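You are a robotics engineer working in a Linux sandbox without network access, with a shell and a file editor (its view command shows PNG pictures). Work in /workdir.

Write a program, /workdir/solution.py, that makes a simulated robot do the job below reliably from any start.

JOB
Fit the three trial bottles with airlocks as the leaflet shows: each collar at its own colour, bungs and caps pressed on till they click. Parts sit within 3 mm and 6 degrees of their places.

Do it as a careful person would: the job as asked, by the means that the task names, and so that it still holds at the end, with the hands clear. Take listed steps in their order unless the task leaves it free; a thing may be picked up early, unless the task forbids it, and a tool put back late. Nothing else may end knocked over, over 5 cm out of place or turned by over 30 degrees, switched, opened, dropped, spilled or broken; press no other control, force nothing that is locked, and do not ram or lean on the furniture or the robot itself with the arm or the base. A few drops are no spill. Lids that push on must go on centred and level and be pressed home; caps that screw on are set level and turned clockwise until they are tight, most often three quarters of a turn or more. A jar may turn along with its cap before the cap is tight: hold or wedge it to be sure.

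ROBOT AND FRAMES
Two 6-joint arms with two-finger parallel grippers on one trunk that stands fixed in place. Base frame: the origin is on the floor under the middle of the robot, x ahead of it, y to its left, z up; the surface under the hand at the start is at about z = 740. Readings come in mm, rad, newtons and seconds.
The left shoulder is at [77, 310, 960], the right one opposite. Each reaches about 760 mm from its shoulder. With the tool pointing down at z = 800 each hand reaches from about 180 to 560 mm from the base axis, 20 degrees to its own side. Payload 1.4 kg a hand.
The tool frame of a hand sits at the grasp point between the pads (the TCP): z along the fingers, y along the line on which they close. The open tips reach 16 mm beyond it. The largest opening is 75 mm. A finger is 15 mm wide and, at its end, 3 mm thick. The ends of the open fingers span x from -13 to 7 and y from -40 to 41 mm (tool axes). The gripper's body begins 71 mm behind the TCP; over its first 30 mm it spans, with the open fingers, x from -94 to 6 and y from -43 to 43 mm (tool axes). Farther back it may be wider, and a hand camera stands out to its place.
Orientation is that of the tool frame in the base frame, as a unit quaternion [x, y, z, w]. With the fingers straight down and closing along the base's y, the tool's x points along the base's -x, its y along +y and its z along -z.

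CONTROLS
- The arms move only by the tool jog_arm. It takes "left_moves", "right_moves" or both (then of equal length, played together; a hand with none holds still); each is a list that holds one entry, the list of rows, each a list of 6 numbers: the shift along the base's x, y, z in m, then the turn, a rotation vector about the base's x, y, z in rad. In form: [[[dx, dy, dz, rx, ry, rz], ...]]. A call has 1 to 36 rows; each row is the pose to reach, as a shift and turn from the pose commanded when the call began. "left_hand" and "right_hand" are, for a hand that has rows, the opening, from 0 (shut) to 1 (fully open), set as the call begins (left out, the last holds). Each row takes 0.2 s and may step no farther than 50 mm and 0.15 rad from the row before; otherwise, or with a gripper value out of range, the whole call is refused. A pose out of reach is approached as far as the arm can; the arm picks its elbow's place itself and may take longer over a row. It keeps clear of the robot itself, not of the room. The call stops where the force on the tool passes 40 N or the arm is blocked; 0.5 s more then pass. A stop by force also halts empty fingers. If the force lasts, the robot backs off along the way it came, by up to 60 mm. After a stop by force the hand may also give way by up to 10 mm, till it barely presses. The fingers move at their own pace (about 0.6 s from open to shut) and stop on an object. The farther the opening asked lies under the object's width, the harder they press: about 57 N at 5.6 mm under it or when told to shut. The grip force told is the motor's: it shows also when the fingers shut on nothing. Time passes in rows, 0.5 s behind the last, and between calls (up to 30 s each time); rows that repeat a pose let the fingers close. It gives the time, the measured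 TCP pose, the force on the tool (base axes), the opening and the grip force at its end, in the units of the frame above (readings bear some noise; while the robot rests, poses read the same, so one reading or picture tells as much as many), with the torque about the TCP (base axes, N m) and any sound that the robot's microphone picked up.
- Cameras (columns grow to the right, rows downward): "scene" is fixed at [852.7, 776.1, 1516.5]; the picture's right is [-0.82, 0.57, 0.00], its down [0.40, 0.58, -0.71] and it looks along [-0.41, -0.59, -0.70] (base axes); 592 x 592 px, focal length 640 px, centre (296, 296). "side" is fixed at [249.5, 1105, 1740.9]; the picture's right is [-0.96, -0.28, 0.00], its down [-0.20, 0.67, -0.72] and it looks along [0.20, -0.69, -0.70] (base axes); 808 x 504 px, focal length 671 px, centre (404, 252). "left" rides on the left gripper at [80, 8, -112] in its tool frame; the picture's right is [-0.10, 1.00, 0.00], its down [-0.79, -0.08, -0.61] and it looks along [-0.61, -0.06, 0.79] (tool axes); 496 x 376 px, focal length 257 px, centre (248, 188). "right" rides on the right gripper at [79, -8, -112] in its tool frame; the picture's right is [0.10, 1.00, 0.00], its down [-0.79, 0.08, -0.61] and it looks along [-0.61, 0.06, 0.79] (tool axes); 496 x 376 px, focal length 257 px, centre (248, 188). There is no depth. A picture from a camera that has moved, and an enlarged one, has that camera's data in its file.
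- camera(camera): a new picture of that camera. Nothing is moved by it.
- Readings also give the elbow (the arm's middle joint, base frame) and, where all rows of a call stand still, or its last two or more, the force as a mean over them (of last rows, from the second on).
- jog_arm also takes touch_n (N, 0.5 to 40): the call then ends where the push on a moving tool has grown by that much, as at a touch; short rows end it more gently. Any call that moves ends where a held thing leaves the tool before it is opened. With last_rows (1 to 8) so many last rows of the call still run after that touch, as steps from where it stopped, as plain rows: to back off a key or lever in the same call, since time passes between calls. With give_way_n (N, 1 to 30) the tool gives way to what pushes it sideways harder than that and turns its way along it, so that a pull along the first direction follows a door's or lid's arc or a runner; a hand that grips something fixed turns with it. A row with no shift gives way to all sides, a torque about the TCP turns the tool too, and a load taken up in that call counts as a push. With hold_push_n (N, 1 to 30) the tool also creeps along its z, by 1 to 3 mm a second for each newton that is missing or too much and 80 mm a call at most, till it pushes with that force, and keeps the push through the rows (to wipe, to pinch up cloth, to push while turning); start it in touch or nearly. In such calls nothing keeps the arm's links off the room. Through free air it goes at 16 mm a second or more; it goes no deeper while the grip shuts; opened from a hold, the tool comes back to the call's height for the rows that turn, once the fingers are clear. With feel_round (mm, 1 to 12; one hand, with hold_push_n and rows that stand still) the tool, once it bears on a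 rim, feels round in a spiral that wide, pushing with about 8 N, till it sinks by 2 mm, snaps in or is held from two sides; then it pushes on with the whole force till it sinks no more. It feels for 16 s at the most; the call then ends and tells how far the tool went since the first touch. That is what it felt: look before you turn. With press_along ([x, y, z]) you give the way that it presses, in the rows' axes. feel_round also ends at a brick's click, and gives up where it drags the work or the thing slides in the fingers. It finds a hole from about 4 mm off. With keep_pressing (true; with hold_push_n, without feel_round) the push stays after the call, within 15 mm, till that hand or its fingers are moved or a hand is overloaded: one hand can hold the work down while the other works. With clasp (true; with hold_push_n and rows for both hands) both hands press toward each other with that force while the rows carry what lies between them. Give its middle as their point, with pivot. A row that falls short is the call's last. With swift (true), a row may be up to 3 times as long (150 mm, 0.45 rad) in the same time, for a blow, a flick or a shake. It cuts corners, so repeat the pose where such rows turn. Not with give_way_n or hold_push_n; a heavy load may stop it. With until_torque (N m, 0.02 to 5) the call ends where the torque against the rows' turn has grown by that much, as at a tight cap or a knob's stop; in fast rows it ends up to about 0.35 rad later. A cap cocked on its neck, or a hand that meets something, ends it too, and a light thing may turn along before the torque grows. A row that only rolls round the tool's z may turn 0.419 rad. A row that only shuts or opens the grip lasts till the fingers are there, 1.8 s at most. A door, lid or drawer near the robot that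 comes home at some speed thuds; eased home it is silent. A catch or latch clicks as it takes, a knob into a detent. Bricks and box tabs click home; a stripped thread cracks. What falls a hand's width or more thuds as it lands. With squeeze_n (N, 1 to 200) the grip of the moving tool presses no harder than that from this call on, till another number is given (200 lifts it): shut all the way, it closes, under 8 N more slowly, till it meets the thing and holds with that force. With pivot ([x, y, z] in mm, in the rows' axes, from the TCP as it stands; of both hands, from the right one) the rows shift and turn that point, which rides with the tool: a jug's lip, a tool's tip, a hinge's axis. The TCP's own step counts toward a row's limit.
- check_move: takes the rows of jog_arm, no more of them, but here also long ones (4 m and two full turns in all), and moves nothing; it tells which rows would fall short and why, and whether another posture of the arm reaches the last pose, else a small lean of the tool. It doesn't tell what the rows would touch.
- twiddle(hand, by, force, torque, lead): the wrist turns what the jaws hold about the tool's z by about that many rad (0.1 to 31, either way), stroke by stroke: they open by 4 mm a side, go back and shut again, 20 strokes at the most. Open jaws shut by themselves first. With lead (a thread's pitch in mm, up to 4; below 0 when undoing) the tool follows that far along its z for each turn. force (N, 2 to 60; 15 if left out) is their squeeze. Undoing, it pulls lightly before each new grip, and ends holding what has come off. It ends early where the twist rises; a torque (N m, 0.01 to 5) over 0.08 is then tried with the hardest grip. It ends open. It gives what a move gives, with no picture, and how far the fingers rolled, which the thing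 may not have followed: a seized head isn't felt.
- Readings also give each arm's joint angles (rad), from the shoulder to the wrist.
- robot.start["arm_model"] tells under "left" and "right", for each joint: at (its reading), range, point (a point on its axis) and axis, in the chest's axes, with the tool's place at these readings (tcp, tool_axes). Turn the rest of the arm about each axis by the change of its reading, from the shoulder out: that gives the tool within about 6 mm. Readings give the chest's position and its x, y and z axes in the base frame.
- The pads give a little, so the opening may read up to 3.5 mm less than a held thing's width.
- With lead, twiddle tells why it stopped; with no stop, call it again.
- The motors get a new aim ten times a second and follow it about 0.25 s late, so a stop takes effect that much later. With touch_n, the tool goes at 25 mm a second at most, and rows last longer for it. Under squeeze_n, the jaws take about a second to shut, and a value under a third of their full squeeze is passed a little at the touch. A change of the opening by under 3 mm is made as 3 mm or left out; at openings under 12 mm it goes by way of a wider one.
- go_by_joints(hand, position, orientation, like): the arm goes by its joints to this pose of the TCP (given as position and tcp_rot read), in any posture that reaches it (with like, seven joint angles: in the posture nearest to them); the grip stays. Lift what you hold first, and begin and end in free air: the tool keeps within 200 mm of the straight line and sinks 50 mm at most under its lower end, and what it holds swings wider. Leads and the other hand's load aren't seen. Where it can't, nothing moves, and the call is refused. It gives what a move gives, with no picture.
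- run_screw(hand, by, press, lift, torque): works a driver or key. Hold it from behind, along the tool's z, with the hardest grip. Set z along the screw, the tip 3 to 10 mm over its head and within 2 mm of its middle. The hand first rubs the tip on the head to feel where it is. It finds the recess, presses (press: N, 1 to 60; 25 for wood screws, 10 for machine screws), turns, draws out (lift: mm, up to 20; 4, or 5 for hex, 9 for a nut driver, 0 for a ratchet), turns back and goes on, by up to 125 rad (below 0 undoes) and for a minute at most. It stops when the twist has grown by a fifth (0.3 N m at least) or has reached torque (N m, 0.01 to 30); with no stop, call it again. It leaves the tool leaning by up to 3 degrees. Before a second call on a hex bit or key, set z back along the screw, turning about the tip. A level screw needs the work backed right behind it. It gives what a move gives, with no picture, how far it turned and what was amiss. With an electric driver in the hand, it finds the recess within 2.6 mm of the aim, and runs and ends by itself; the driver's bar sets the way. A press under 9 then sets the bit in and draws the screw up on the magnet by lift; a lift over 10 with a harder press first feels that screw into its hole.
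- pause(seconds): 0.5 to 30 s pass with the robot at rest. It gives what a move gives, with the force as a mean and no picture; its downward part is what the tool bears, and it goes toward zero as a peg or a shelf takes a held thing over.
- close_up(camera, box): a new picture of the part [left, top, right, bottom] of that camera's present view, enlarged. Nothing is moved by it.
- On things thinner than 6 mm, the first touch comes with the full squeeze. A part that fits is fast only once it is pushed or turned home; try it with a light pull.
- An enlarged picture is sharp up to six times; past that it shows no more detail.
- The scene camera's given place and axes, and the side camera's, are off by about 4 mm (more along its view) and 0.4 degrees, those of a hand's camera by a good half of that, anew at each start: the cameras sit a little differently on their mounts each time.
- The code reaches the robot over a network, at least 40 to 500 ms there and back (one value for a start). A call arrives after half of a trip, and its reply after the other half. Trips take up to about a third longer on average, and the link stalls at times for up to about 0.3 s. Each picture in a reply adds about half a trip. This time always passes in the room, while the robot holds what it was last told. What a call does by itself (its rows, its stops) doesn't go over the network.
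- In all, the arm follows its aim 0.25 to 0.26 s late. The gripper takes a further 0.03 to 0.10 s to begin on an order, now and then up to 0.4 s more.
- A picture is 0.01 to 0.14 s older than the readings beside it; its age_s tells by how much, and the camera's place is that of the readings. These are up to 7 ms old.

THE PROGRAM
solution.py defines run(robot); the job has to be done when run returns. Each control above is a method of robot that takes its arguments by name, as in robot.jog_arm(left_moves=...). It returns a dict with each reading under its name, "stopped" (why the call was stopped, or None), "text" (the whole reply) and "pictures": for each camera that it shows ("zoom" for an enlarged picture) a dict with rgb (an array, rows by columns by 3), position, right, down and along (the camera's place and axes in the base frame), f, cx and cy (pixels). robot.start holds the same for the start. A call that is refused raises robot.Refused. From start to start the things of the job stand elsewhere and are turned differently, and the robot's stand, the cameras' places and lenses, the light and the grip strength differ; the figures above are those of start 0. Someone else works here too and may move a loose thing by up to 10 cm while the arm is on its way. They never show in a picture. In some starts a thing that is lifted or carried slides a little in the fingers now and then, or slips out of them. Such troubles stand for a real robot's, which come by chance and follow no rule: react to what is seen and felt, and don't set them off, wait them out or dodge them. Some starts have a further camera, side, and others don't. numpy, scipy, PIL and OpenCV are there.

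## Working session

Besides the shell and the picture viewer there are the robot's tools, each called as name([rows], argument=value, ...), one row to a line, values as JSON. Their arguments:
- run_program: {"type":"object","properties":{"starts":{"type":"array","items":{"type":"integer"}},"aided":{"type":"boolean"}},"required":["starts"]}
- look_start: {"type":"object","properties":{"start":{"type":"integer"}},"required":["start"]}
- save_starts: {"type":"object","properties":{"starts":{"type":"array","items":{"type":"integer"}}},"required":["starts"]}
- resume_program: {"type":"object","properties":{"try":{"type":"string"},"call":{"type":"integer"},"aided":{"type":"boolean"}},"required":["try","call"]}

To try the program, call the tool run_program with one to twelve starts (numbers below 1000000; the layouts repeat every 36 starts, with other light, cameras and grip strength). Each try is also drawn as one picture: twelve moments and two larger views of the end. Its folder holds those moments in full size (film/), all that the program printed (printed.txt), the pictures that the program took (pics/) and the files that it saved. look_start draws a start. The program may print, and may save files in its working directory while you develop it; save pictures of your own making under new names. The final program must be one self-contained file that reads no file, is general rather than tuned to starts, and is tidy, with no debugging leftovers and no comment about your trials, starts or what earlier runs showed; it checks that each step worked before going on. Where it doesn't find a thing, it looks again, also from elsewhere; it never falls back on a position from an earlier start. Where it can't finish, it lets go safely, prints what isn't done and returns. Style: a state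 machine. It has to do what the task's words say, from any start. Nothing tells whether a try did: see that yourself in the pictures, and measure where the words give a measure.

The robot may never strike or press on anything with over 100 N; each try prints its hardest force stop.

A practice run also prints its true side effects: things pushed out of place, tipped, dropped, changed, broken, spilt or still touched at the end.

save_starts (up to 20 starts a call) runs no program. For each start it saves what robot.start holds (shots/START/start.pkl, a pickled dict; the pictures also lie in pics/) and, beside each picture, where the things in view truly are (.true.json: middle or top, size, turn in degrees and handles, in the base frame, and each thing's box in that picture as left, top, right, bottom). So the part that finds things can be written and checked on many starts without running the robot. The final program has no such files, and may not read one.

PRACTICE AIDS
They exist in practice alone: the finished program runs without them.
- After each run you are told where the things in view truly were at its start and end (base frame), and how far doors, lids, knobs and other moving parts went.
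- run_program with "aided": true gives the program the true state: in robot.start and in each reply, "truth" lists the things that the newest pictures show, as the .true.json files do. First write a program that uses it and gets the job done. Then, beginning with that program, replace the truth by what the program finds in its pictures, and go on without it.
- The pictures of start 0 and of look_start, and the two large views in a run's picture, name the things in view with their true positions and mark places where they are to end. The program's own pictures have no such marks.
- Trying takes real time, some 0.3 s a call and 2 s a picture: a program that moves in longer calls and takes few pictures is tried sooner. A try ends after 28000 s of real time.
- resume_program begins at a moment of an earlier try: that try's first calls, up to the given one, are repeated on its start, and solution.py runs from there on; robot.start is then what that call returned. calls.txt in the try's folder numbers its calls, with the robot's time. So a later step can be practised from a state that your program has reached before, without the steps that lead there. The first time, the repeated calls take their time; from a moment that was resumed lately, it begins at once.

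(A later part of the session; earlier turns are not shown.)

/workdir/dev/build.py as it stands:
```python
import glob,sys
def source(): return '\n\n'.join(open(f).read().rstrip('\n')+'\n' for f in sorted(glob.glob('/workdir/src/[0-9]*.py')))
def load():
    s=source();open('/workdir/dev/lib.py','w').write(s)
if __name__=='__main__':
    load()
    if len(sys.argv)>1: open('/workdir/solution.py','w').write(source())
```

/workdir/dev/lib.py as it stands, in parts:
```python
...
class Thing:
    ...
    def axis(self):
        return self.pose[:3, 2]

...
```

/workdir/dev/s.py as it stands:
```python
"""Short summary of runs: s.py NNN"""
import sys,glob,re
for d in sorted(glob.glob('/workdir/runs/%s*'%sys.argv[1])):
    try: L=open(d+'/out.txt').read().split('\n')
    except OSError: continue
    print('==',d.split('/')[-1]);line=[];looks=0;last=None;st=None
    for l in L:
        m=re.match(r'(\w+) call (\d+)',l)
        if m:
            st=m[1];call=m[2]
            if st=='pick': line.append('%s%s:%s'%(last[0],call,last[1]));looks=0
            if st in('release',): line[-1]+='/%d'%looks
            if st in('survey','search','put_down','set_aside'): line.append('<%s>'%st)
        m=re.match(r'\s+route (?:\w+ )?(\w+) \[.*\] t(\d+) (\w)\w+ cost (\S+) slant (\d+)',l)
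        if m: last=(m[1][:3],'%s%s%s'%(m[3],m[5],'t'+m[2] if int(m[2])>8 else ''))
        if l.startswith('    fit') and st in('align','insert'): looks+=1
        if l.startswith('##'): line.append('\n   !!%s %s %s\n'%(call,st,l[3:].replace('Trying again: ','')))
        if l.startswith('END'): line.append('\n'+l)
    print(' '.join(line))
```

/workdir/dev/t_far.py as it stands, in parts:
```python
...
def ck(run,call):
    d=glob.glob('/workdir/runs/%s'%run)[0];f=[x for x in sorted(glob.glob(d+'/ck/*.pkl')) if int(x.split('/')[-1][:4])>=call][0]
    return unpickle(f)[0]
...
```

```bash
cd /workdir/dev; python3 s.py 041 | cut -c1-420; grep "found" ../runs/041_start55/out.txt | sed 's/.*\(bung \[[^;]*\).*/\1/' ; ls ../runs/041_start55/ck | tail -32 | head -8; cat > t_x.py <<'E'
from t_far import *
job=ck('041_start55',320);B=job.bench
for t in B.loose+B.furniture: print(t.kind,t.place,t.axis.round(2).tolist(),round(t.score,2))
E
python3 t_x.py
```

```text
== 041_start53
<survey> bot82:l23/4 bot110:l35/8 bot154:l45/5 col186:l23/4 col214:l35/5 col245:l45/4 bun275:l23/3 bun312:l35/5 bun355:l45/5 bod402:l23/5 bod437:l35/4 bod469:r54/5 bel510:l35/4 bel548:l45/4 bel583:r90t87/4 cap615:l24t21/4 cap656:l35/6 cap705:l45/6 
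END fitted 18 hitches 0 real=1403 cpu=236
== 041_start54
<survey> bot85:l11/5 bot116:l35/4 bot144:l118t89 <put_down> bot167:l54t90/4 col195:l11/4 col223:l11/4 col251:l23/4 bun279:l11/5 
   !!319 approach the bung is not where it was.
 <search> bun335:l11/4 bun376:l23/4 bod420:l11/4 bod455:r45/5 bod504:r90t57/4 bel539:l45/3 bel570:l45/3 bel606:r104t87 <put_down> bel644:l78t89/3 cap676:l23/5 cap729:r45t28/5 cap779:l54t22/4 
END fitted 18 hitches 0 real=1899 cpu=419
== 041_start55
<survey> bot81:l11/4 bot110:l11/4 bot138:l23/4 col166:l0/5 col196:l0/4 col224:l23/5 bun255:l0/3 bun292:l11/3 
   !!327 choose no bung is in reach.
 <survey> 
   !!367 choose no bung is in reach.
 <survey> 
   !!405 choose no bung is in reach.
 <survey> 
   !!442 choose no bung is in reach.
 <survey> 
   !!481 choose no bung is in reach.
 <survey> 
   !!519 choose no bung is in reach.
 <survey> 
   !!557 choose no bung is in reach.
 <survey> 
   !!595 choose no bung is in reach.
 <survey> 
   !!632 choose no bung is in reach.
 
   !!632 finish Not done: the bung at the red label.
 
   !!632 finish Not done: the body at the red label.
 
   !!632 finish Not done: the body at the yellow label.
 
   !!632 finish Not done: the body at the green label.
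 
   !!632 finish Not done: the bell at the red label.
 
   !!632 finish Not done: the bell at the yellow label.
 
   !!632 finish Not done: the bell at the green label.
 
   !!632 finish Not done: the cap at the red label.
 
   !!632 finish Not done: the cap at the yellow label.
 
   !!632 finish Not done: the cap at the green label.
 
END fitted 8 hitches 9 real=1352 cpu=335
== 041_start56
<survey> bot78:l11/5 bot111:l11/4 bot140:l11/4 col168:l23t26/4 col200:l0/4 col228:l0/6 bun259:l0/3 bun297:l0/3 bun331:l77t62 <put_down> bun352:l23t61/3 bod394:r23/5 bod434:l23/5 bod474:r35/5 bel515:l11/4 bel550:r23/3 bel581:r35/4 cap618:l11/4 cap658:l11 
   !!658 pick the fingers did not get round the cap.
 cap666:r23/4 cap711:l45/4 
END fitted 18 hitches 0 real=1354 cpu=258
== 041_start58
<survey> bot82:l23/5 bot114:l23/4 bot143:l35/5 col175:l35t21/5 col206:l11/4 col234:l23/6 bun270:l11/3 bun306:l23/4 bun347:l35/15 bod424:r35/7 bod473:r54/5 bod507:r65/4 bel538:l35/3 bel570:r54/3 bel597:l54/4 cap629:l12t25/5 cap673:l35/5 cap715:l45/5 
END fitted 18 hitches 0 real=1370 cpu=244
== 041_start59
<survey> bot79:l11/4 bot109:l23/6 bot144:l23/4 col173:l0/4 col201:l0/5 col233:l23/6 bun267:l0/4 bun307:l11/5 bun350:l23/4 bod390:l23/8 bod435:r35/4 bod470:r45/4 
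   !!500 approach the bell is not where it was.
 <search> bel517:l11/4 bel547:l45/4 bel586:r90t88 <put_down> bel606:l65t89/3 cap633:l23t26/3 cap672:l11/5 cap712:l35/5 
END fitted 18 hitches 0 real=1553 cpu=292
== 041_start62
<survey> bot81:l0/5 bot108:l11/4 bot139:l11/4 col164:l0/4 col192:l11/4 col219:l45t29/4 bun248:l0/4 bun289:l11/3 bun323:l11/3 bod358:l11/11 bod411:r118t88 <put_down> bod434:l65t89/5 bod473:r118t89 <put_down> bod497:l65t90/4 bel532:r23/3 bel563:r35/4 bel598:r90t86/3 cap629:l35t20/3 cap673:r23/4 cap710:l35/4 
END fitted 18 hitches 0 real=1620 cpu=325
== 041_start71
<survey> 
   !!77 approach the bottle is not where it was.
 <search> bot92:l0/5 bot123:l11 
   !!123 pick the bottle slipped out of the grip.
 <search> bot142:l0/4 bot170:l118t91 <put_down> bot196:l64t92/4 col223:l0/4 col250:l0/4 col278:l0/4 bun306:l0/3 bun342:l0/3 bun378:l11/3 bod414:l11/4 bod450:l35/6 bod492:l117t88 <put_down> bod509:l53t89/4 bel544:l11/3 bel579:l23/3 bel610:r90t88/3 cap643:l11/4 cap682:l0/3 cap717:l23/5 
END fitted 18 hitches 0 real=1616 cpu=330
bung [350 559 753] t177 0.56
bung [351 558 753] t177 0.56
bung [350 556 753] t177 0.58
bung [351 557 753] t177 0.56
bung [348 557 753] t177 0.55
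bung [349 559 753] t178 0.59
bung [350 559 753] t177 0.57
bung [348 560 753] t178 0.56
bung [349 561 753] t177 0.59
0288_choose.pkl
0298_carry.pkl
0302_align.pkl
0309_insert.pkl
0315_press.pkl
0327_check.pkl
0327_choose.pkl
0327_recover.pkl
bell [ 583.9 -157.7  752.8] [0.01, 0.0, 1.0] 0.64
bell [427.3 -71.2 762.7] [0.01, 0.02, 1.0] 0.63
bell [ 384.1 -141.7  762.7] [0.01, 0.02, 1.0] 0.67
bung [350.3 558.6 753.1] [0.0, 0.04, -1.0] 0.56
body [ 578.9 -297.4  755.6] [0.79, -0.61, 0.0] 0.37
body [ 641.7 -165.4  755.6] [0.63, 0.78, -0.01] 0.37
body [ 338.2 -103.5  781.5] [0.01, 0.0, 1.0] 0.4
cap [ 353.8 -256.1  755.5] [-0.01, 0.03, 1.0] 0.62
cap [ 277.8 -282.5  751.4] [-0.27, -0.12, 0.96] 0.66
cap [ 262.4 -144.   750.2] [0.0, -0.2, 0.98] 0.6
board [444.2 366.7 744.7] [0.0, -0.0, 1.0] 10.63
board [ 415.1 -169.3  745. ] [0.0, -0.0, 1.0] 9.4
rack [ 490.1 -169.2  765. ] [0.0, -0.0, 1.0] 1.0
leaflet [611.  202.8 740.1] [-0.0, -0.0, 1.0] 9.47
kit [277.1 615.3 765. ] [0.0, 0.0, 1.0] 1.0
kit [363.1 615.3 747. ] [0.0, 0.0, 1.0] 1.0
kit [463.1 605.3 790. ] [0.0, 0.0, 1.0] 1.0
kit [553.1 620.3 756. ] [0.0, 0.0, 1.0] 1.0
kit [642.1 610.3 750. ] [0.0, 0.0, 1.0] 1.0
kit [443.1 860.3 740. ] [0.0, 0.0, 1.0] 1.0
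kit [688.1 870.3 740. ] [0.0, 0.0, 1.0] 1.0
```

View /workdir/runs/041_start55/film.png

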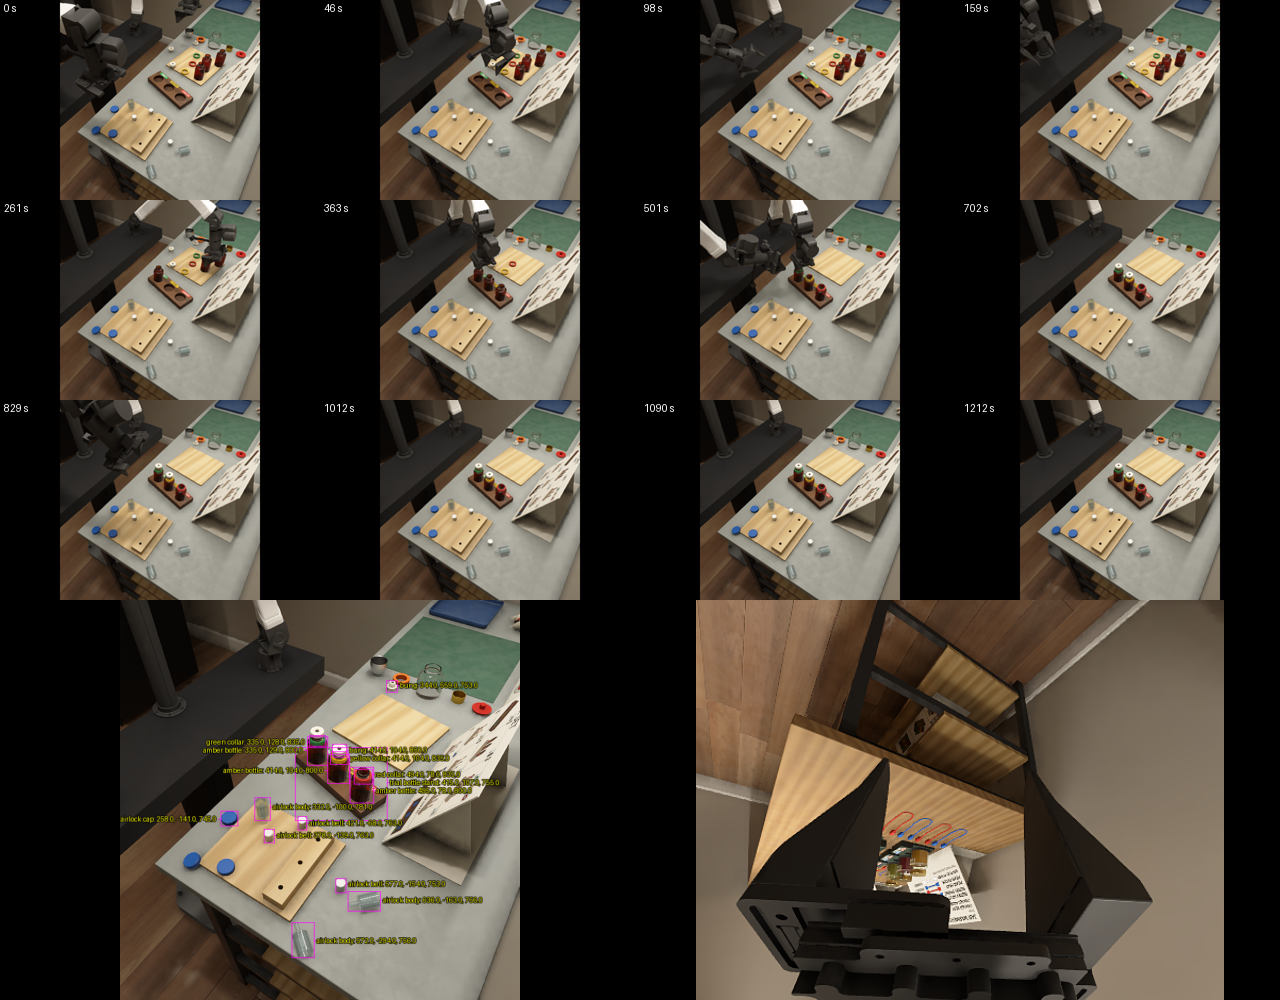

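```bash
cd /workdir; ls; wc -l src/*; cat dev/t_far.py; cat dev/use.sh; cat tmp/cfg.json
```

```text
dev
pics
runs
shots
solution.py
src
start0
tmp
    21 src/00_head.py
   326 src/10_geometry.py
   133 src/20_shapes.py
   281 src/30_vision.py
   309 src/40_robot.py
   343 src/50_finding.py
    84 src/55_bench.py
   100 src/60_planning.py
   265 src/65_grasping.py
   181 src/70_rig.py
   134 src/75_looking.py
   366 src/80_job.py
  2543 total
from drive import *
import glob
def ck(run,call):
    d=glob.glob('/workdir/runs/%s'%run)[0];f=[x for x in sorted(glob.glob(d+'/ck/*.pkl')) if int(x.split('/')[-1][:4])>=call][0]
    return unpickle(f)[0]
if __name__=='__main__':
  s=pickle.load(open('/workdir/shots/0/start.pkl','rb'));print([np.round(j['range'],2) for j in s['arm_model']['left']['joints']] if 'joints' in s['arm_model']['left'] else s['arm_model']['left'])
  for run,call,kind in (('030_start12',420,'body'),('030_start21',590,'body'),('030_start9',731,'bell')):
    job=ck(run,call);B=job.bench
    ro=Router(job.rig.arms,B,kind,[])
    for t in B.loose:
        if t.kind!=kind: continue
        print(run,t.place,t.axis,t.score,'seats',ro.seats.min((0,2)))
        ob=[o for o in B.obstacles() if o is not t]
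        site=leaning(t.place,np.arctan2(t.axis[1],t.axis[0]),angle_between(t.axis,UP))
        for a in job.rig.arms:
            for nm,o in (('none',[]),('table',[TABLE]),('supp',[x for x in ob if x.kind in SUPPORTS]),('all',ob)):
                r=reach(a,site,ro.grips,o,FINGER_ROOM,LIFT);k=r.costs.argmin()
                print('  ',a.name,nm,np.isfinite(r.costs).sum(),r.costs.min().round(1),'tilt',(angle_between(-r.tools[k][:3,2],UP)/DEG).round(),a.solve(r.tools[k])[0].round(2).tolist())
        print('   near',[(o.kind,clearance(apply(t.pose,t.shape.surface(5)),0,[o],99.).round()) for o in ob if clearance(apply(t.pose,t.shape.surface(5)),0,[o],99.)<90])
#!/bin/bash
# use.sh MODULE SECONDS: point solution.py at a dev module, under a wall-clock alarm
cd /workdir; python3 dev/build.py
cat > solution.py <<X
import sys,signal;sys.path.insert(0,'/workdir/dev')
def _late(*a): raise SystemExit('alarm')
signal.signal(signal.SIGALRM,_late);signal.alarm($2)
from $1 import run
X
{"verbose":["insert","press","pick","release"]}
```

```bash
cd /workdir; cat src/20_shapes* src/65_grasping*
```

```text
# ---------------------------------------------------------------------------------------------
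# The shapes of the parts, the furniture and the robot
# ---------------------------------------------------------------------------------------------

TABLE_TOP = 740.0
WELLS = {"red": np.array([-84.0, 4, 15]), "yellow": np.array([0.0, 4, 15]),
         "green": np.array([84.0, 4, 15])}
LABELS = {colour: well - [0, 37.8, 0] for colour, well in WELLS.items()}


def stand_markings(step):
    return ([circle_points(well, 26.95, step) for well in WELLS.values()]
            + [rectangle_points(label, 28.15, 7.65, step) for label in LABELS.values()])


STAND = box((-128, 128), (-44, 44), (-15, 15), stand_markings)

BOTTLE = Lathe([(0, 0), (24, 0), (25.9, 2.3), (25.9, 71), (24.8, 76), (21.1, 79.1), (14.1, 80.2),
                (14.05, 94.4), (14.8, 95.1), (14.9, 98.9), (14.1, 100), (11.65, 100),
                (11.1, 98.9), (11, 80), (0, 80)])
COLLAR = Lathe([(15.6, 0), (21, 0), (21, 10.1), (20.2, 11), (16.75, 11), (15.55, 9.75)])
BUNG = Lathe([(4.75, 0), (9.1, 0), (10.65, 2.5), (10.7, 14), (16.2, 14), (17, 14.8), (17, 24),
              (16, 25), (6.3, 25), (4.8, 23.4)])
BODY = Lathe([(0, 0), (3.2, 0), (4.5, 1.6), (4.5, 21.2), (15.35, 21.2), (15.6, 22.2), (15.6, 62), (15.1, 63), (14, 63),
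              (14, 23.5), (6.1, 23.5), (6.1, 50), (4.7, 51.9), (0, 51.9)], translucent=True, crease=40 * DEG)
STEM = Lathe([(0, 0), (3.2, 0), (4.5, 1.6), (4.5, 18), (0, 18)])
BELL = Lathe([(7.5, 0), (10.35, 0), (10.4, 24.3), (9.5, 25.5), (0, 25.5), (0, 23.5), (7.5, 23.5)])
CAP = Lathe([(16.5, 0), (19, 0), (18.95, 9.85), (18, 11), (0, 11), (0, 9), (16.5, 9)])


@dataclass
class Part:
    """A kind of part: how it looks and lies, where it is gripped, and how it is fitted."""
    shape: Lathe
    colour: str
    area: float          # of its colour in a picture, in square mm
    tilts: tuple         # at which it may be found, in degrees
    sure: float          # the edge match from which on it counts as found
    there: float         # the same for a close look at where it should be
    bands: tuple         # to grip: (radius, from height, to height, heights of the grip, depths)
    base: str            # the part that it is fitted to
    rise: float          # of its middle over that part's
    depth: float         # from first entering to its seat
    rests: tuple = (0,)  # tilts at which it can be put down
    aim: float = 1.2     # how exactly it has to be held over its seat
    drop: float = 0.0    # the way that it falls into its seat
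    near: float = 4.5    # how near to that it has to be to be let go
    clicks: bool = False
    fine: bool = True    # whether fitting it takes the other hand's camera too
    squeeze: float = 10  # in N, for carrying it


FLAT = ((4, 7), (7, 10, 12, 13.5, 15))
PARTS = {
    "bottle": Part(BOTTLE, "amber", 2500, (0, 72, 92), 0.4, 0.27,
                   ((25.9, 3, 71, (20, 38, 50, 62), (0,)), (14.9, 94, 100, (95,), (4, 9))),
                   "stand", 30, 20, rests=(0, 90), fine=False, squeeze=30),
    **{f"{colour} collar": Part(COLLAR, colour, 600, (0, 25), 0.45, 0.45, ((21, 0, 10.5, *FLAT),),
                                "bottle", 35.5, 20, fine=False) for colour in WELLS},
    "bung": Part(BUNG, "white", 300, (0, 62, 90, 180), 0.47, 0.42, ((17, 14.5, 24.5, (19.5,), (3, 7, 10, 13)),),
                 "bottle", 50, 12.5, rests=(0, 62, 90), near=6, clicks=True),
    "body": Part(BODY, "clear", 1100, (0, 65, 90, 180), 0.28, 0.24,
                 ((15.9, 21, 63, (26, 40, 53), (3, 10)), (4.5, 2, 20, (7,), (9, 13))),
                 "bung", 22.3, 21.7, rests=(90,), near=7),
    "bell": Part(BELL, "white", 300, (0, 90, 180), 0.47, 0.42, ((10.4, 0, 24.5, (8, 14, 20, 22.5), (7, 11, 13.5)),),
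                 "body", 10.1, 34.2, rests=(0, 90), drop=22, near=4),
    "cap": Part(CAP, "blue", 1000, (0, 25, 180), 0.45, 0.45, ((19, 0, 10.5, *FLAT),),
                "body", 28.9, 8.1, rests=(0, 90), aim=0.8, clicks=True)}
LEAFLET_STEPS = [[(f"{colour} collar" if name == "collar" else name, colour) for colour in WELLS]
                 for name in ("bottle", "collar", "bung", "body", "bell", "cap")]

LEFT_BOARD, RIGHT_BOARD = box((-125, 125), (-120, 120), (-5, 5)), box((-125, 125), (-110, 110), (-5, 5))
RACK = box((-25, 25), (-100, 100), (-15, 15))
RACK_ON_BOARD = shift([75, 0, 20])

LEAFLET_FACE = shift(2 * UP) @ turn(EY, -60 * DEG)


def leaflet_markings(step):
    lines = ([[(x, -203, 0), (x, 203, 0)] for x in (96, 184, 271)]
             + [[(8, y, 0), (271, y, 0)] for y in (-68, 68)])
    panel = rectangle_points(np.array([46, -137, 0]), 21, 62, step)
    return [line_points(*apply(LEAFLET_FACE, line), step) for line in lines] + [
        (apply(LEAFLET_FACE, panel[0]), panel[1] @ LEAFLET_FACE[:3, :3].T)]


LEAFLET = Block([corner for y in (-210, 210) for corner in (
    *apply(LEAFLET_FACE, [(0, y, 0), (297, y, 0)]), (0, y, 0), (150, y, 0))], leaflet_markings)

# The other kit's things, with their middles as seen from the foot of its orange ring.
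OTHER_KIT = [(Lathe([(0, 0), (21, 0), (21, 14), (28, 26), (28, 50), (0, 50)]), (-86, 0, 25)),
             (Lathe([(18, 0), (29, 0), (29, 14), (18, 14)]), (0, 0, 7)),
             (Lathe([(0, 0), (42, 0), (42, 70), (28, 88), (28, 100), (0, 100)], True), (100, -10, 50)),
             (Lathe([(0, 0), (21, 0), (21, 32), (0, 32)]), (190, 5, 16)),
             (Lathe([(0, 0), (30, 0), (30, 6), (9, 6), (9, 20), (0, 20)]), (279, -5, 10)),
             (box((-210, 210), (-200, 200), (0, 1)), (80, 245, 0)), (LEAFLET, (325, 255, 0))]

# A finger's outline in the tool's frame, as (x, z, thickness): its tip, then its root.
FINGER = ([(-7, 16, 2.7), (6.5, 16, 2.7), (-22, -2, 6), (-30, -12, 7.5), (6.5, -12, 7.5)],
          [(-30, -12, 7.5), (6.5, -12, 7.5), (-62, -38, 19), (-95, -55, 26), (6.5, -55, 26)])
FINGER_BLOCKS = {side: [Block([(x, side * y, z) for x, z, thick in piece for y in (0, thick)])
                        for piece in FINGER] for side in (-1, 1)}
OPEN_FINGERS = Wire([[(x, side * y, z) for x, y, z in chain] for side in (-1, 1) for chain in (
    [(6.4, 40.1, 12.05), (6.4, 44.35, -11.95), (6.4, 59.4, -47.95)],
    [(-9.3, 37.5, 10.05), (-20.5, 37.5, -3.95), (-31.6, 37.5, -21.95)],
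    [(6.4, 38.2, 13.65), (6.4, 39.3, 13.65)])])
FINGER_BALLS = np.array([(x, radius, z, radius) for z, radius, xs in (
    (14.5, 1.5, (-6, -0.5, 4.7)), (10, 2, (-10, -3, 4.5)), (4, 2.6, (-14, -5, 4)),
    (-4, 3.4, (-20, -8.5, 3)), (-14, 4.8, (-28, -13, 1.5)), (-26, 7.2, (-38, -19, -0.5)),
    (-40, 10.5, (-52, -28, -4)), (-54, 13, (-84, -58, -32, -6))) for x in xs])
HAND_BALLS = np.array([(x, y, -73, 18) for x in (-82, -57, -32, -7) for y in (-29, 0, 29)]
                      + [(-44, 0, z, 33) for z in (-105, -135, -165)]
                      + [(x, 0, -122, 12) for x in (5, 28, 51)], float)
CAMERA_BALL = np.array([86, 8, -122, 21.0])
WRIST_BALLS = np.array([(-45, 0, 0, 36), (-78, 0, 0, 36), (-40, 0, -45, 36), (0, 0, -74, 46)], float)
FOREARM_BALLS = np.array([(-60 * min(z / 60, 1), 0, z, 45) for z in (0, 50, 100, 150, 200)], float)
UPPER_ARM_BALLS = np.array([(0, 0, z, 50) for z in (0, 66, 132, 198)], float)
OPEN = 75.0


def region(kind, xs, ys, zs):
    """An upright box given by its bounds in the base frame."""
    middle = np.mean([xs, ys, zs], axis=1)
    return Thing(kind, box(*(np.array([xs, ys, zs]) - middle[:, None])), shift(middle))


TRUNK = [region("trunk", (-80, 176), (-430, 430), (818, 870)),
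         region("trunk", (-85, -5), (-40, 40), (870, 1700)),
         region("trunk", (-10, 135), (230, 370), (870, 940)),
         region("trunk", (-10, 135), (-370, -230), (870, 940))]
TABLE = region("table", (100, 1100), (-700, 1400), (700, TABLE_TOP))
UNSURVEYED = [region("unknown", (150, 1100), (-700, 1400), (700, 865)),
              region("unknown", (620, 1100), (-200, 1400), (700, 1150))]
SPINS = turn(UP, np.arange(24) * np.pi / 12)
GRIP_SLANTS = np.array([0, 12, 24, 36, 45, 54, 65, 78, 90, 105, 118, 130, 140, 148]) * DEG
FINGER_ROOM, RELEASE_ROOM, LIFT, HOVER, REGRIP_COST = 5.5, 4.0, 45.0, 16.0, 9.0
PRESS_OPENING, TIP_ROOM, NO_ROOM = 18.0, 3.8, 100.0
SUPPORTS = ("table", "board")


@dataclass
class Grips:
    """Ways to hold a part: the tool's poses in its frame, the widths gripped, how far the tool
    has to back off to be well clear of it, and a cost for holding it poorly."""
    tools: np.ndarray
    widths: np.ndarray
    backs: np.ndarray
    costs: np.ndarray

    def __getitem__(self, index):
        return Grips(*(column[index] for column in vars(self).values()))

    @staticmethod
    def joined(sets):
        return Grips(*map(np.concatenate, zip(*(vars(grips).values() for grips in sets))))


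def backing(shape, tools):
    return 50 - apply(inverse(tools), shape.corners)[..., 2].min(-1)


def pinches(shape, settings):
    """Pinches across a part's axis. Those that don't hold it, or bring the hand against it, cost infinitely.

    Each row of settings has a band's radius and ends, then the slant, height, depth, spin and skew.
    """
    radius, low, high, slant, height, depth, spin, skew = settings.T
    tools = (turn(UP, spin) @ shift(np.outer(height - shape.height / 2, UP)) @ turn(EY, np.pi + slant)
             @ shift(-np.outer(depth, UP)) @ turn(UP, skew))
    band = (np.linspace(low, high, 80).T - shape.height / 2)[..., None] * UP
    x, _, z = np.moveaxis(apply(inverse(tools), band), -1, 0)
    contact = (high - low) * ((z < 15.7) & (z > -12) & (x < 5) & (x > 0.83 * z - 19)).mean(1)
    widths = 2 * radius / np.cos(skew) + 20 * abs(np.tan(skew))
    balls = np.vstack([FINGER_BALLS, FINGER_BALLS * [1, -1, 1, 1], HAND_BALLS + [0, 0, 0, 8], CAMERA_BALL + [0, 0, 0, 8]])
    sides = np.sign(balls[:, 1]) * (np.arange(len(balls)) < 2 * len(FINGER_BALLS))
    centres = apply(tools, balls[:, :3] + np.outer(widths / 2, sides)[..., None] * EY)
    holds = ((shape.distance(centres) - balls[:, 3]).min(1) > -0.6) & (contact >= 3.5) & (widths < OPEN - 12)
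    costs = (7 * np.maximum(1 - contact / 10, 0) + 0.1 * np.maximum(depth - 9, 0) + 12 * abs(skew)
             + 2.5 * np.maximum(depth - 12.5, 0) * np.sin(slant) ** 2 + abs(height - shape.height / 2) / 30)
    return Grips(tools, widths, backing(shape, tools), np.where(holds, costs, np.inf))


@cache
def grips_for(kind):
    """Pinches across a part's axis at all slants to it, and for short parts from end to end."""
    shape, slants = PARTS[kind].shape, np.r_[GRIP_SLANTS, -GRIP_SLANTS[1:]]
    grips = pinches(shape, np.array([(*band[:3], *setting, 0, 0) for band in PARTS[kind].bands
                                     for setting in itertools.product(slants, *band[3:])]))
    sets = [grips[np.isfinite(grips.costs)]]
    if 20 < shape.height < 66:
        tools = np.array([turn(UP, spin * 5 * DEG) @ turn(EY, np.pi / 2) @ turn(UP, roll * np.pi) @ shift(-depth * UP)
                          for spin, roll, depth in itertools.product((-1, 0, 1), (-0.5, 0.5), (6, 12))])
        sets.append(Grips(tools, np.full(12, shape.height), backing(shape, tools), np.full(12, 6.0)))
    return Grips.joined(sets)


def odd_grips(kind, judge, count=24):
    """Pinches for a part that is hard to get at: drawn at random, then bred from those that are judged best."""
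    ranges = np.array([[(*band[:3], -GRIP_SLANTS[-1], band[1], band[4][0], 0, -0.5),
                        (*band[:3], GRIP_SLANTS[-1], band[2], 14.5, np.pi / 12, 0.5)] for band in PARTS[kind].bands])
    settings = RANDOM.uniform(ranges[:, 0], ranges[:, 1], (700, *ranges[:, 0].shape)).reshape(-1, 8)
    for spread in (1, 0.7, 0.5, 0.3, 0):
        grips = pinches(PARTS[kind].shape, settings)
        holding = np.flatnonzero(np.isfinite(grips.costs))
        best = holding[np.argsort(judge(grips[holding]) + grips.costs[holding])[:count]]
        changes = spread * RANDOM.normal(0, [0, 0, 0, 0.15, 4, 1.5, 0.1, 0.15], (15, len(best), 8))
        settings = np.vstack([settings[best], *(settings[best] + changes)])
        settings[:, 5], settings[:, 7] = settings[:, 5].clip(0, 15), settings[:, 7].clip(-0.55, 0.55)
    return grips[best]


def held_grip(arm):
    """The one grip that an arm has on its part."""
    tool = inverse(arm.held.pose)
    width = max(arm.held_width + 1, arm.width)
    return Grips(tool[None], np.array([width]), np.array([backing(arm.held.shape, tool)]), np.zeros(1))


def fingertip(tool):
    """The point between the finger tips that is lowest in a pose of the tool."""
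    return np.array([np.clip(-60 * tool[2, 0], -7, 6.5), 0, 16])


def tips_over_foot(part, grips):
    """How far the finger tips stay above a part's foot with each grip."""
    tips = apply(grips.tools, [(-7, 0, 16), (6.5, 0, 16), (-22, 0, -2), (6.5, 0, -12)])
    return tips[..., 2].min(1) + part.shape.height / 2


def presses_for(shape):
    """Ways to set the finger tips on the middle of a part's top."""
    slants = np.arange(-54, 55, 6) * DEG
    tools = np.array([shift(shape.height / 2 * UP) @ tool @ shift(-fingertip(tool))
                      for tool in turn(EY, np.pi + slants)])
    wrist_levers = apply(tools, -TOOL - WRIST * UP)[:, 0]
    return Grips(tools, np.full(len(tools), PRESS_OPENING), np.full(len(tools), 40.0), abs(wrist_levers) / 9)


@dataclass
class Reach:
    """For each grip, the best tool pose at some site, its cost, and a rank that also grades those without room."""
    tools: np.ndarray
    costs: np.ndarray
    ranks: np.ndarray


def reach(arm, site, grips, obstacles, room, lift, bases=(), near=None, reserve=0.2):
    """How well an arm can hold a part at a site, back off from it, and lift it from there.

    The fingers stand `room` off the part. They may come close to the supports and the bases.
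    `near` is a posture to keep to, and `reserve` the room that the joints should have left.
    """
    tools = site @ SPINS @ grips.tools[:, None]
    tilts = np.arccos(np.clip(-tools[..., 2, 2], -1, 1))
    ranks = np.full(tilts.shape, np.inf)
    rows, columns = np.nonzero(tilts < 100 * DEG)
    rows, columns = (index[arm.solve(tools[rows, columns])[1] > 0.02] for index in (rows, columns))
    poses, backs = tools[rows, columns], grips.backs[rows, None] * UP
    joints, limits = arm.solve(np.array([poses, poses @ shift(-0.3 * backs), poses @ shift(-backs),
                                         shift(lift * UP) @ poses]))
    usable = limits.min(0) > 0.1 * reserve
    rows, columns, joints, limits = rows[usable], columns[usable], joints[:, usable], limits.min(0)[usable]
    if len(rows):
        centres, radii = arm.balls(joints, grips.widths[rows] + 2 * room)
        own = own_gap(centres, radii).min(0)
        centres, radii = centres[:, :, :-len(UPPER_ARM_BALLS)], radii[:-len(UPPER_ARM_BALLS)]
        radii = radii + np.clip(0.35 * (radii - 2), 0, 7)
        close = [thing for thing in obstacles if thing.kind in SUPPORTS or thing in bases]
        loose = [thing for thing in obstacles if thing.kind in PARTS and thing not in close]
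        fixed = [thing for thing in obstacles if thing not in close + loose]
        ground = clearance(centres[0], radii, close, 3.0)
        loose, fixed = (clearance(centres, radii, things, 9.0).min(0) for things in (loose, fixed))
        fixed = np.minimum(fixed, 0.5 * own - 2)
        cost = (2 * (tilts[rows, columns] / (45 * DEG)) ** 2 + 25 * reserve * np.maximum(1 - limits / reserve, 0) ** 2
                + 0.5 * (3 - ground) + 10 * (1 - loose / 9) ** 2 + 12 * (1 - fixed / 9) ** 2
                + abs(joints[0, :, 5]) * 0.3)
        if near is not None:
            cost += np.interp(travel(near, joints[2]), (0, 80, 1000), (0, 4, 14))
        lack = np.maximum([0.7 - ground, 0.5 - fixed, -8 - loose], 0).sum(0)
        ranks[rows, columns] = cost + (lack > 0) * (NO_ROOM + 10 * lack)
    best = np.arange(len(ranks)), ranks.argmin(1)
    return Reach(tools[best], np.where(ranks[best] < NO_ROOM, ranks[best], np.inf), ranks[best])


def reach_seat(arm, bench, job, grips, short=0.0):
    """How well an arm can fit a part with each grip, and watch it go in; it may be let go `short` of its seat."""
    part, base = PARTS[job[0]], bench.base(*job)
    site = bench.seat(*job) @ shift((part.drop + short) * UP)
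    beneath = [thing for (_, colour), thing in bench.fitted.items() if colour == job[1]]
    obstacles = [thing for thing in bench.obstacles() if not (part.drop and thing is base)]
    found = reach(arm, site, grips, obstacles, RELEASE_ROOM, part.depth - part.drop + HOVER + 15, beneath + [base],
                  reserve=0.4)
    slants = np.arccos(np.clip(-grips.tools[:, 2, 2], -1, 1))
    hidden = unit(apply(grips.tools, arm.mount[:3, 3]))[:, 2] > np.cos(21 * DEG)
    found.costs += 4 * hidden + 0.7 * (slants / (45 * DEG)) ** 2
    found.costs[abs(grips.tools[:, 2, 1]) > 0.1] = np.inf
    if job[0] in ("body", "bell"):
        room = tips_over_foot(part, grips) - (part.depth - part.drop)
        found.costs += np.where(room + short < 2, np.inf, 0.5 * np.maximum(5 - room, 0))
    return found


def reach_rest(arm, bench, site):
    """How well an arm can put its part down at a site; from a little above it, if the fingers stick out."""
    for drop in (0, 3, 6, 10, 14):
        found = reach(arm, shift(drop * UP) @ site, held_grip(arm), bench.obstacles(), RELEASE_ROOM, LIFT)
        found.costs += 2 * drop
        if np.isfinite(found.costs[0]):
            break
    return found


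def rest_sites(bench, thing, tilts):
    """Poses in which a part could be put down to be gripped anew, with a cost for each."""
    others = [other for other in bench.things() if other is not thing and other.kind != "board"]
    for spot, tilt in itertools.product(bench.free_spots(thing), tilts):
        for heading in np.arange(8 if tilt % 180 else 1) * np.pi / 4:
            there = resting(thing.kind, spot, heading, tilt * DEG)
            gap = clearance(there.corners, 0, others, 20.0)
            if gap > 9:
                yield there.pose, (20 - gap) / 4 + 3 * (tilt > 0) + 10 * (tilt > 0 and thing.kind == "cap")


@dataclass
class Route:
    """The first leg of a part's way: who takes it how, and to which seat or else which rest."""
    cost: float
    thing: Thing
    arm: Arm
    width: float
    back: float
    tool: np.ndarray
    job: tuple = None
    rest: np.ndarray = None


class Router:
    """Finds the cheapest way to a seat for parts of one kind, by way of rests if that pays.

    Grips like those of the `failed` routes cost more. A `thorough` one tries odd grips too.
    """

    def __init__(self, arms, bench, kind, failed, thorough):
        self.arms, self.bench, sets = arms, bench, [grips_for(kind)]
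        for arm, thing in itertools.product(arms * thorough, bench.loose):
            if thing.kind == kind:
                sets.append(odd_grips(kind, lambda grips: self.picks(arm, thing, grips).ranks))
        self.grips = Grips.joined(sets)
        self.dislikes = np.tile(self.grips.costs, (len(arms), 1))
        for route in failed:
            unlike = norm(self.grips.tools[:, 2, :3] - route.thing.axis @ route.tool[:3, :3]) / (20 * DEG)
            self.dislikes[arms.index(route.arm)] += 7 * np.exp(-unlike ** 2)
        self.jobs = [job for job in bench.due() if job[0] == kind]
        self.seats = np.array([[reach_seat(arm, bench, job, self.grips).costs for arm in arms]
                               for job in self.jobs])
        self.rests = None

    def survey_rests(self, thing):
        """The rests, and the cost of going on by each of them for each arm and grip."""
        obstacles = [other for other in self.bench.obstacles() if other is not thing]
        sites = list(rest_sites(self.bench, thing, PARTS[thing.kind].rests))
        there = np.array([[reach(arm, site, self.grips, obstacles, FINGER_ROOM, LIFT).costs for arm in self.arms]
                          for site, _ in sites]).reshape(-1, *self.seats.shape[1:])
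        onward, extras = self.seats.min(0), REGRIP_COST + np.array([cost for _, cost in sites])
        for _ in range(2):
            remaining = (there + self.dislikes + onward).min((1, 2), initial=np.inf)
            by_rest = 0.5 * there + (extras + remaining)[:, None, None]
            onward = np.minimum(onward, by_rest.min(0, initial=np.inf))
        self.rests = [site for site, _ in sites], by_rest

    def picks(self, arm, thing, grips, near=None):
        """How well an arm can take a loose part with each grip."""
        heading, tilt = np.arctan2(thing.axis[1], thing.axis[0]), angle_between(thing.axis, UP)
        site = leaning(thing.place, heading, tilt) @ turn(UP, -heading * (tilt < 4 * DEG))
        obstacles = [other for other in self.bench.obstacles() if other is not thing]
        return reach(arm, site, grips, obstacles, FINGER_ROOM, LIFT, near=near)

    def route(self, thing, keep=None):
        """The cheapest Route for a loose part; `keep` is an arm that already looks at it."""
        picks = [self.picks(arm, thing, self.grips, arm.joints if arm is keep else None) for arm in self.arms]
        costs = np.array([pick.costs + 5 * (keep not in (None, arm)) for pick, arm in zip(picks, self.arms)])
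        costs = costs + self.dislikes
        totals = costs + self.seats
        if totals.min() > costs.min() + REGRIP_COST + self.seats.min() + 4:
            if self.rests is None:
                self.survey_rests(thing)
            totals = np.concatenate([totals, costs + self.rests[1]])
        goal, hand, grip = np.unravel_index(totals.argmin(), totals.shape)
        raised = apply(shift(14 * UP) @ thing.pose, thing.shape.surface(8))
        covered = clearance(raised, 0, [other for other in self.bench.loose if other is not thing]) < -3
        cost = totals.min() + 30 * covered + 40 * (thing.score < PARTS[thing.kind].sure)
        route = Route(cost, thing, self.arms[hand], self.grips.widths[grip], self.grips.backs[grip],
                      picks[hand].tools[grip])
        if goal < len(self.jobs):
            route.job = self.jobs[goal]
        else:
            route.rest = self.rests[0][goal - len(self.jobs)]
        return route
```

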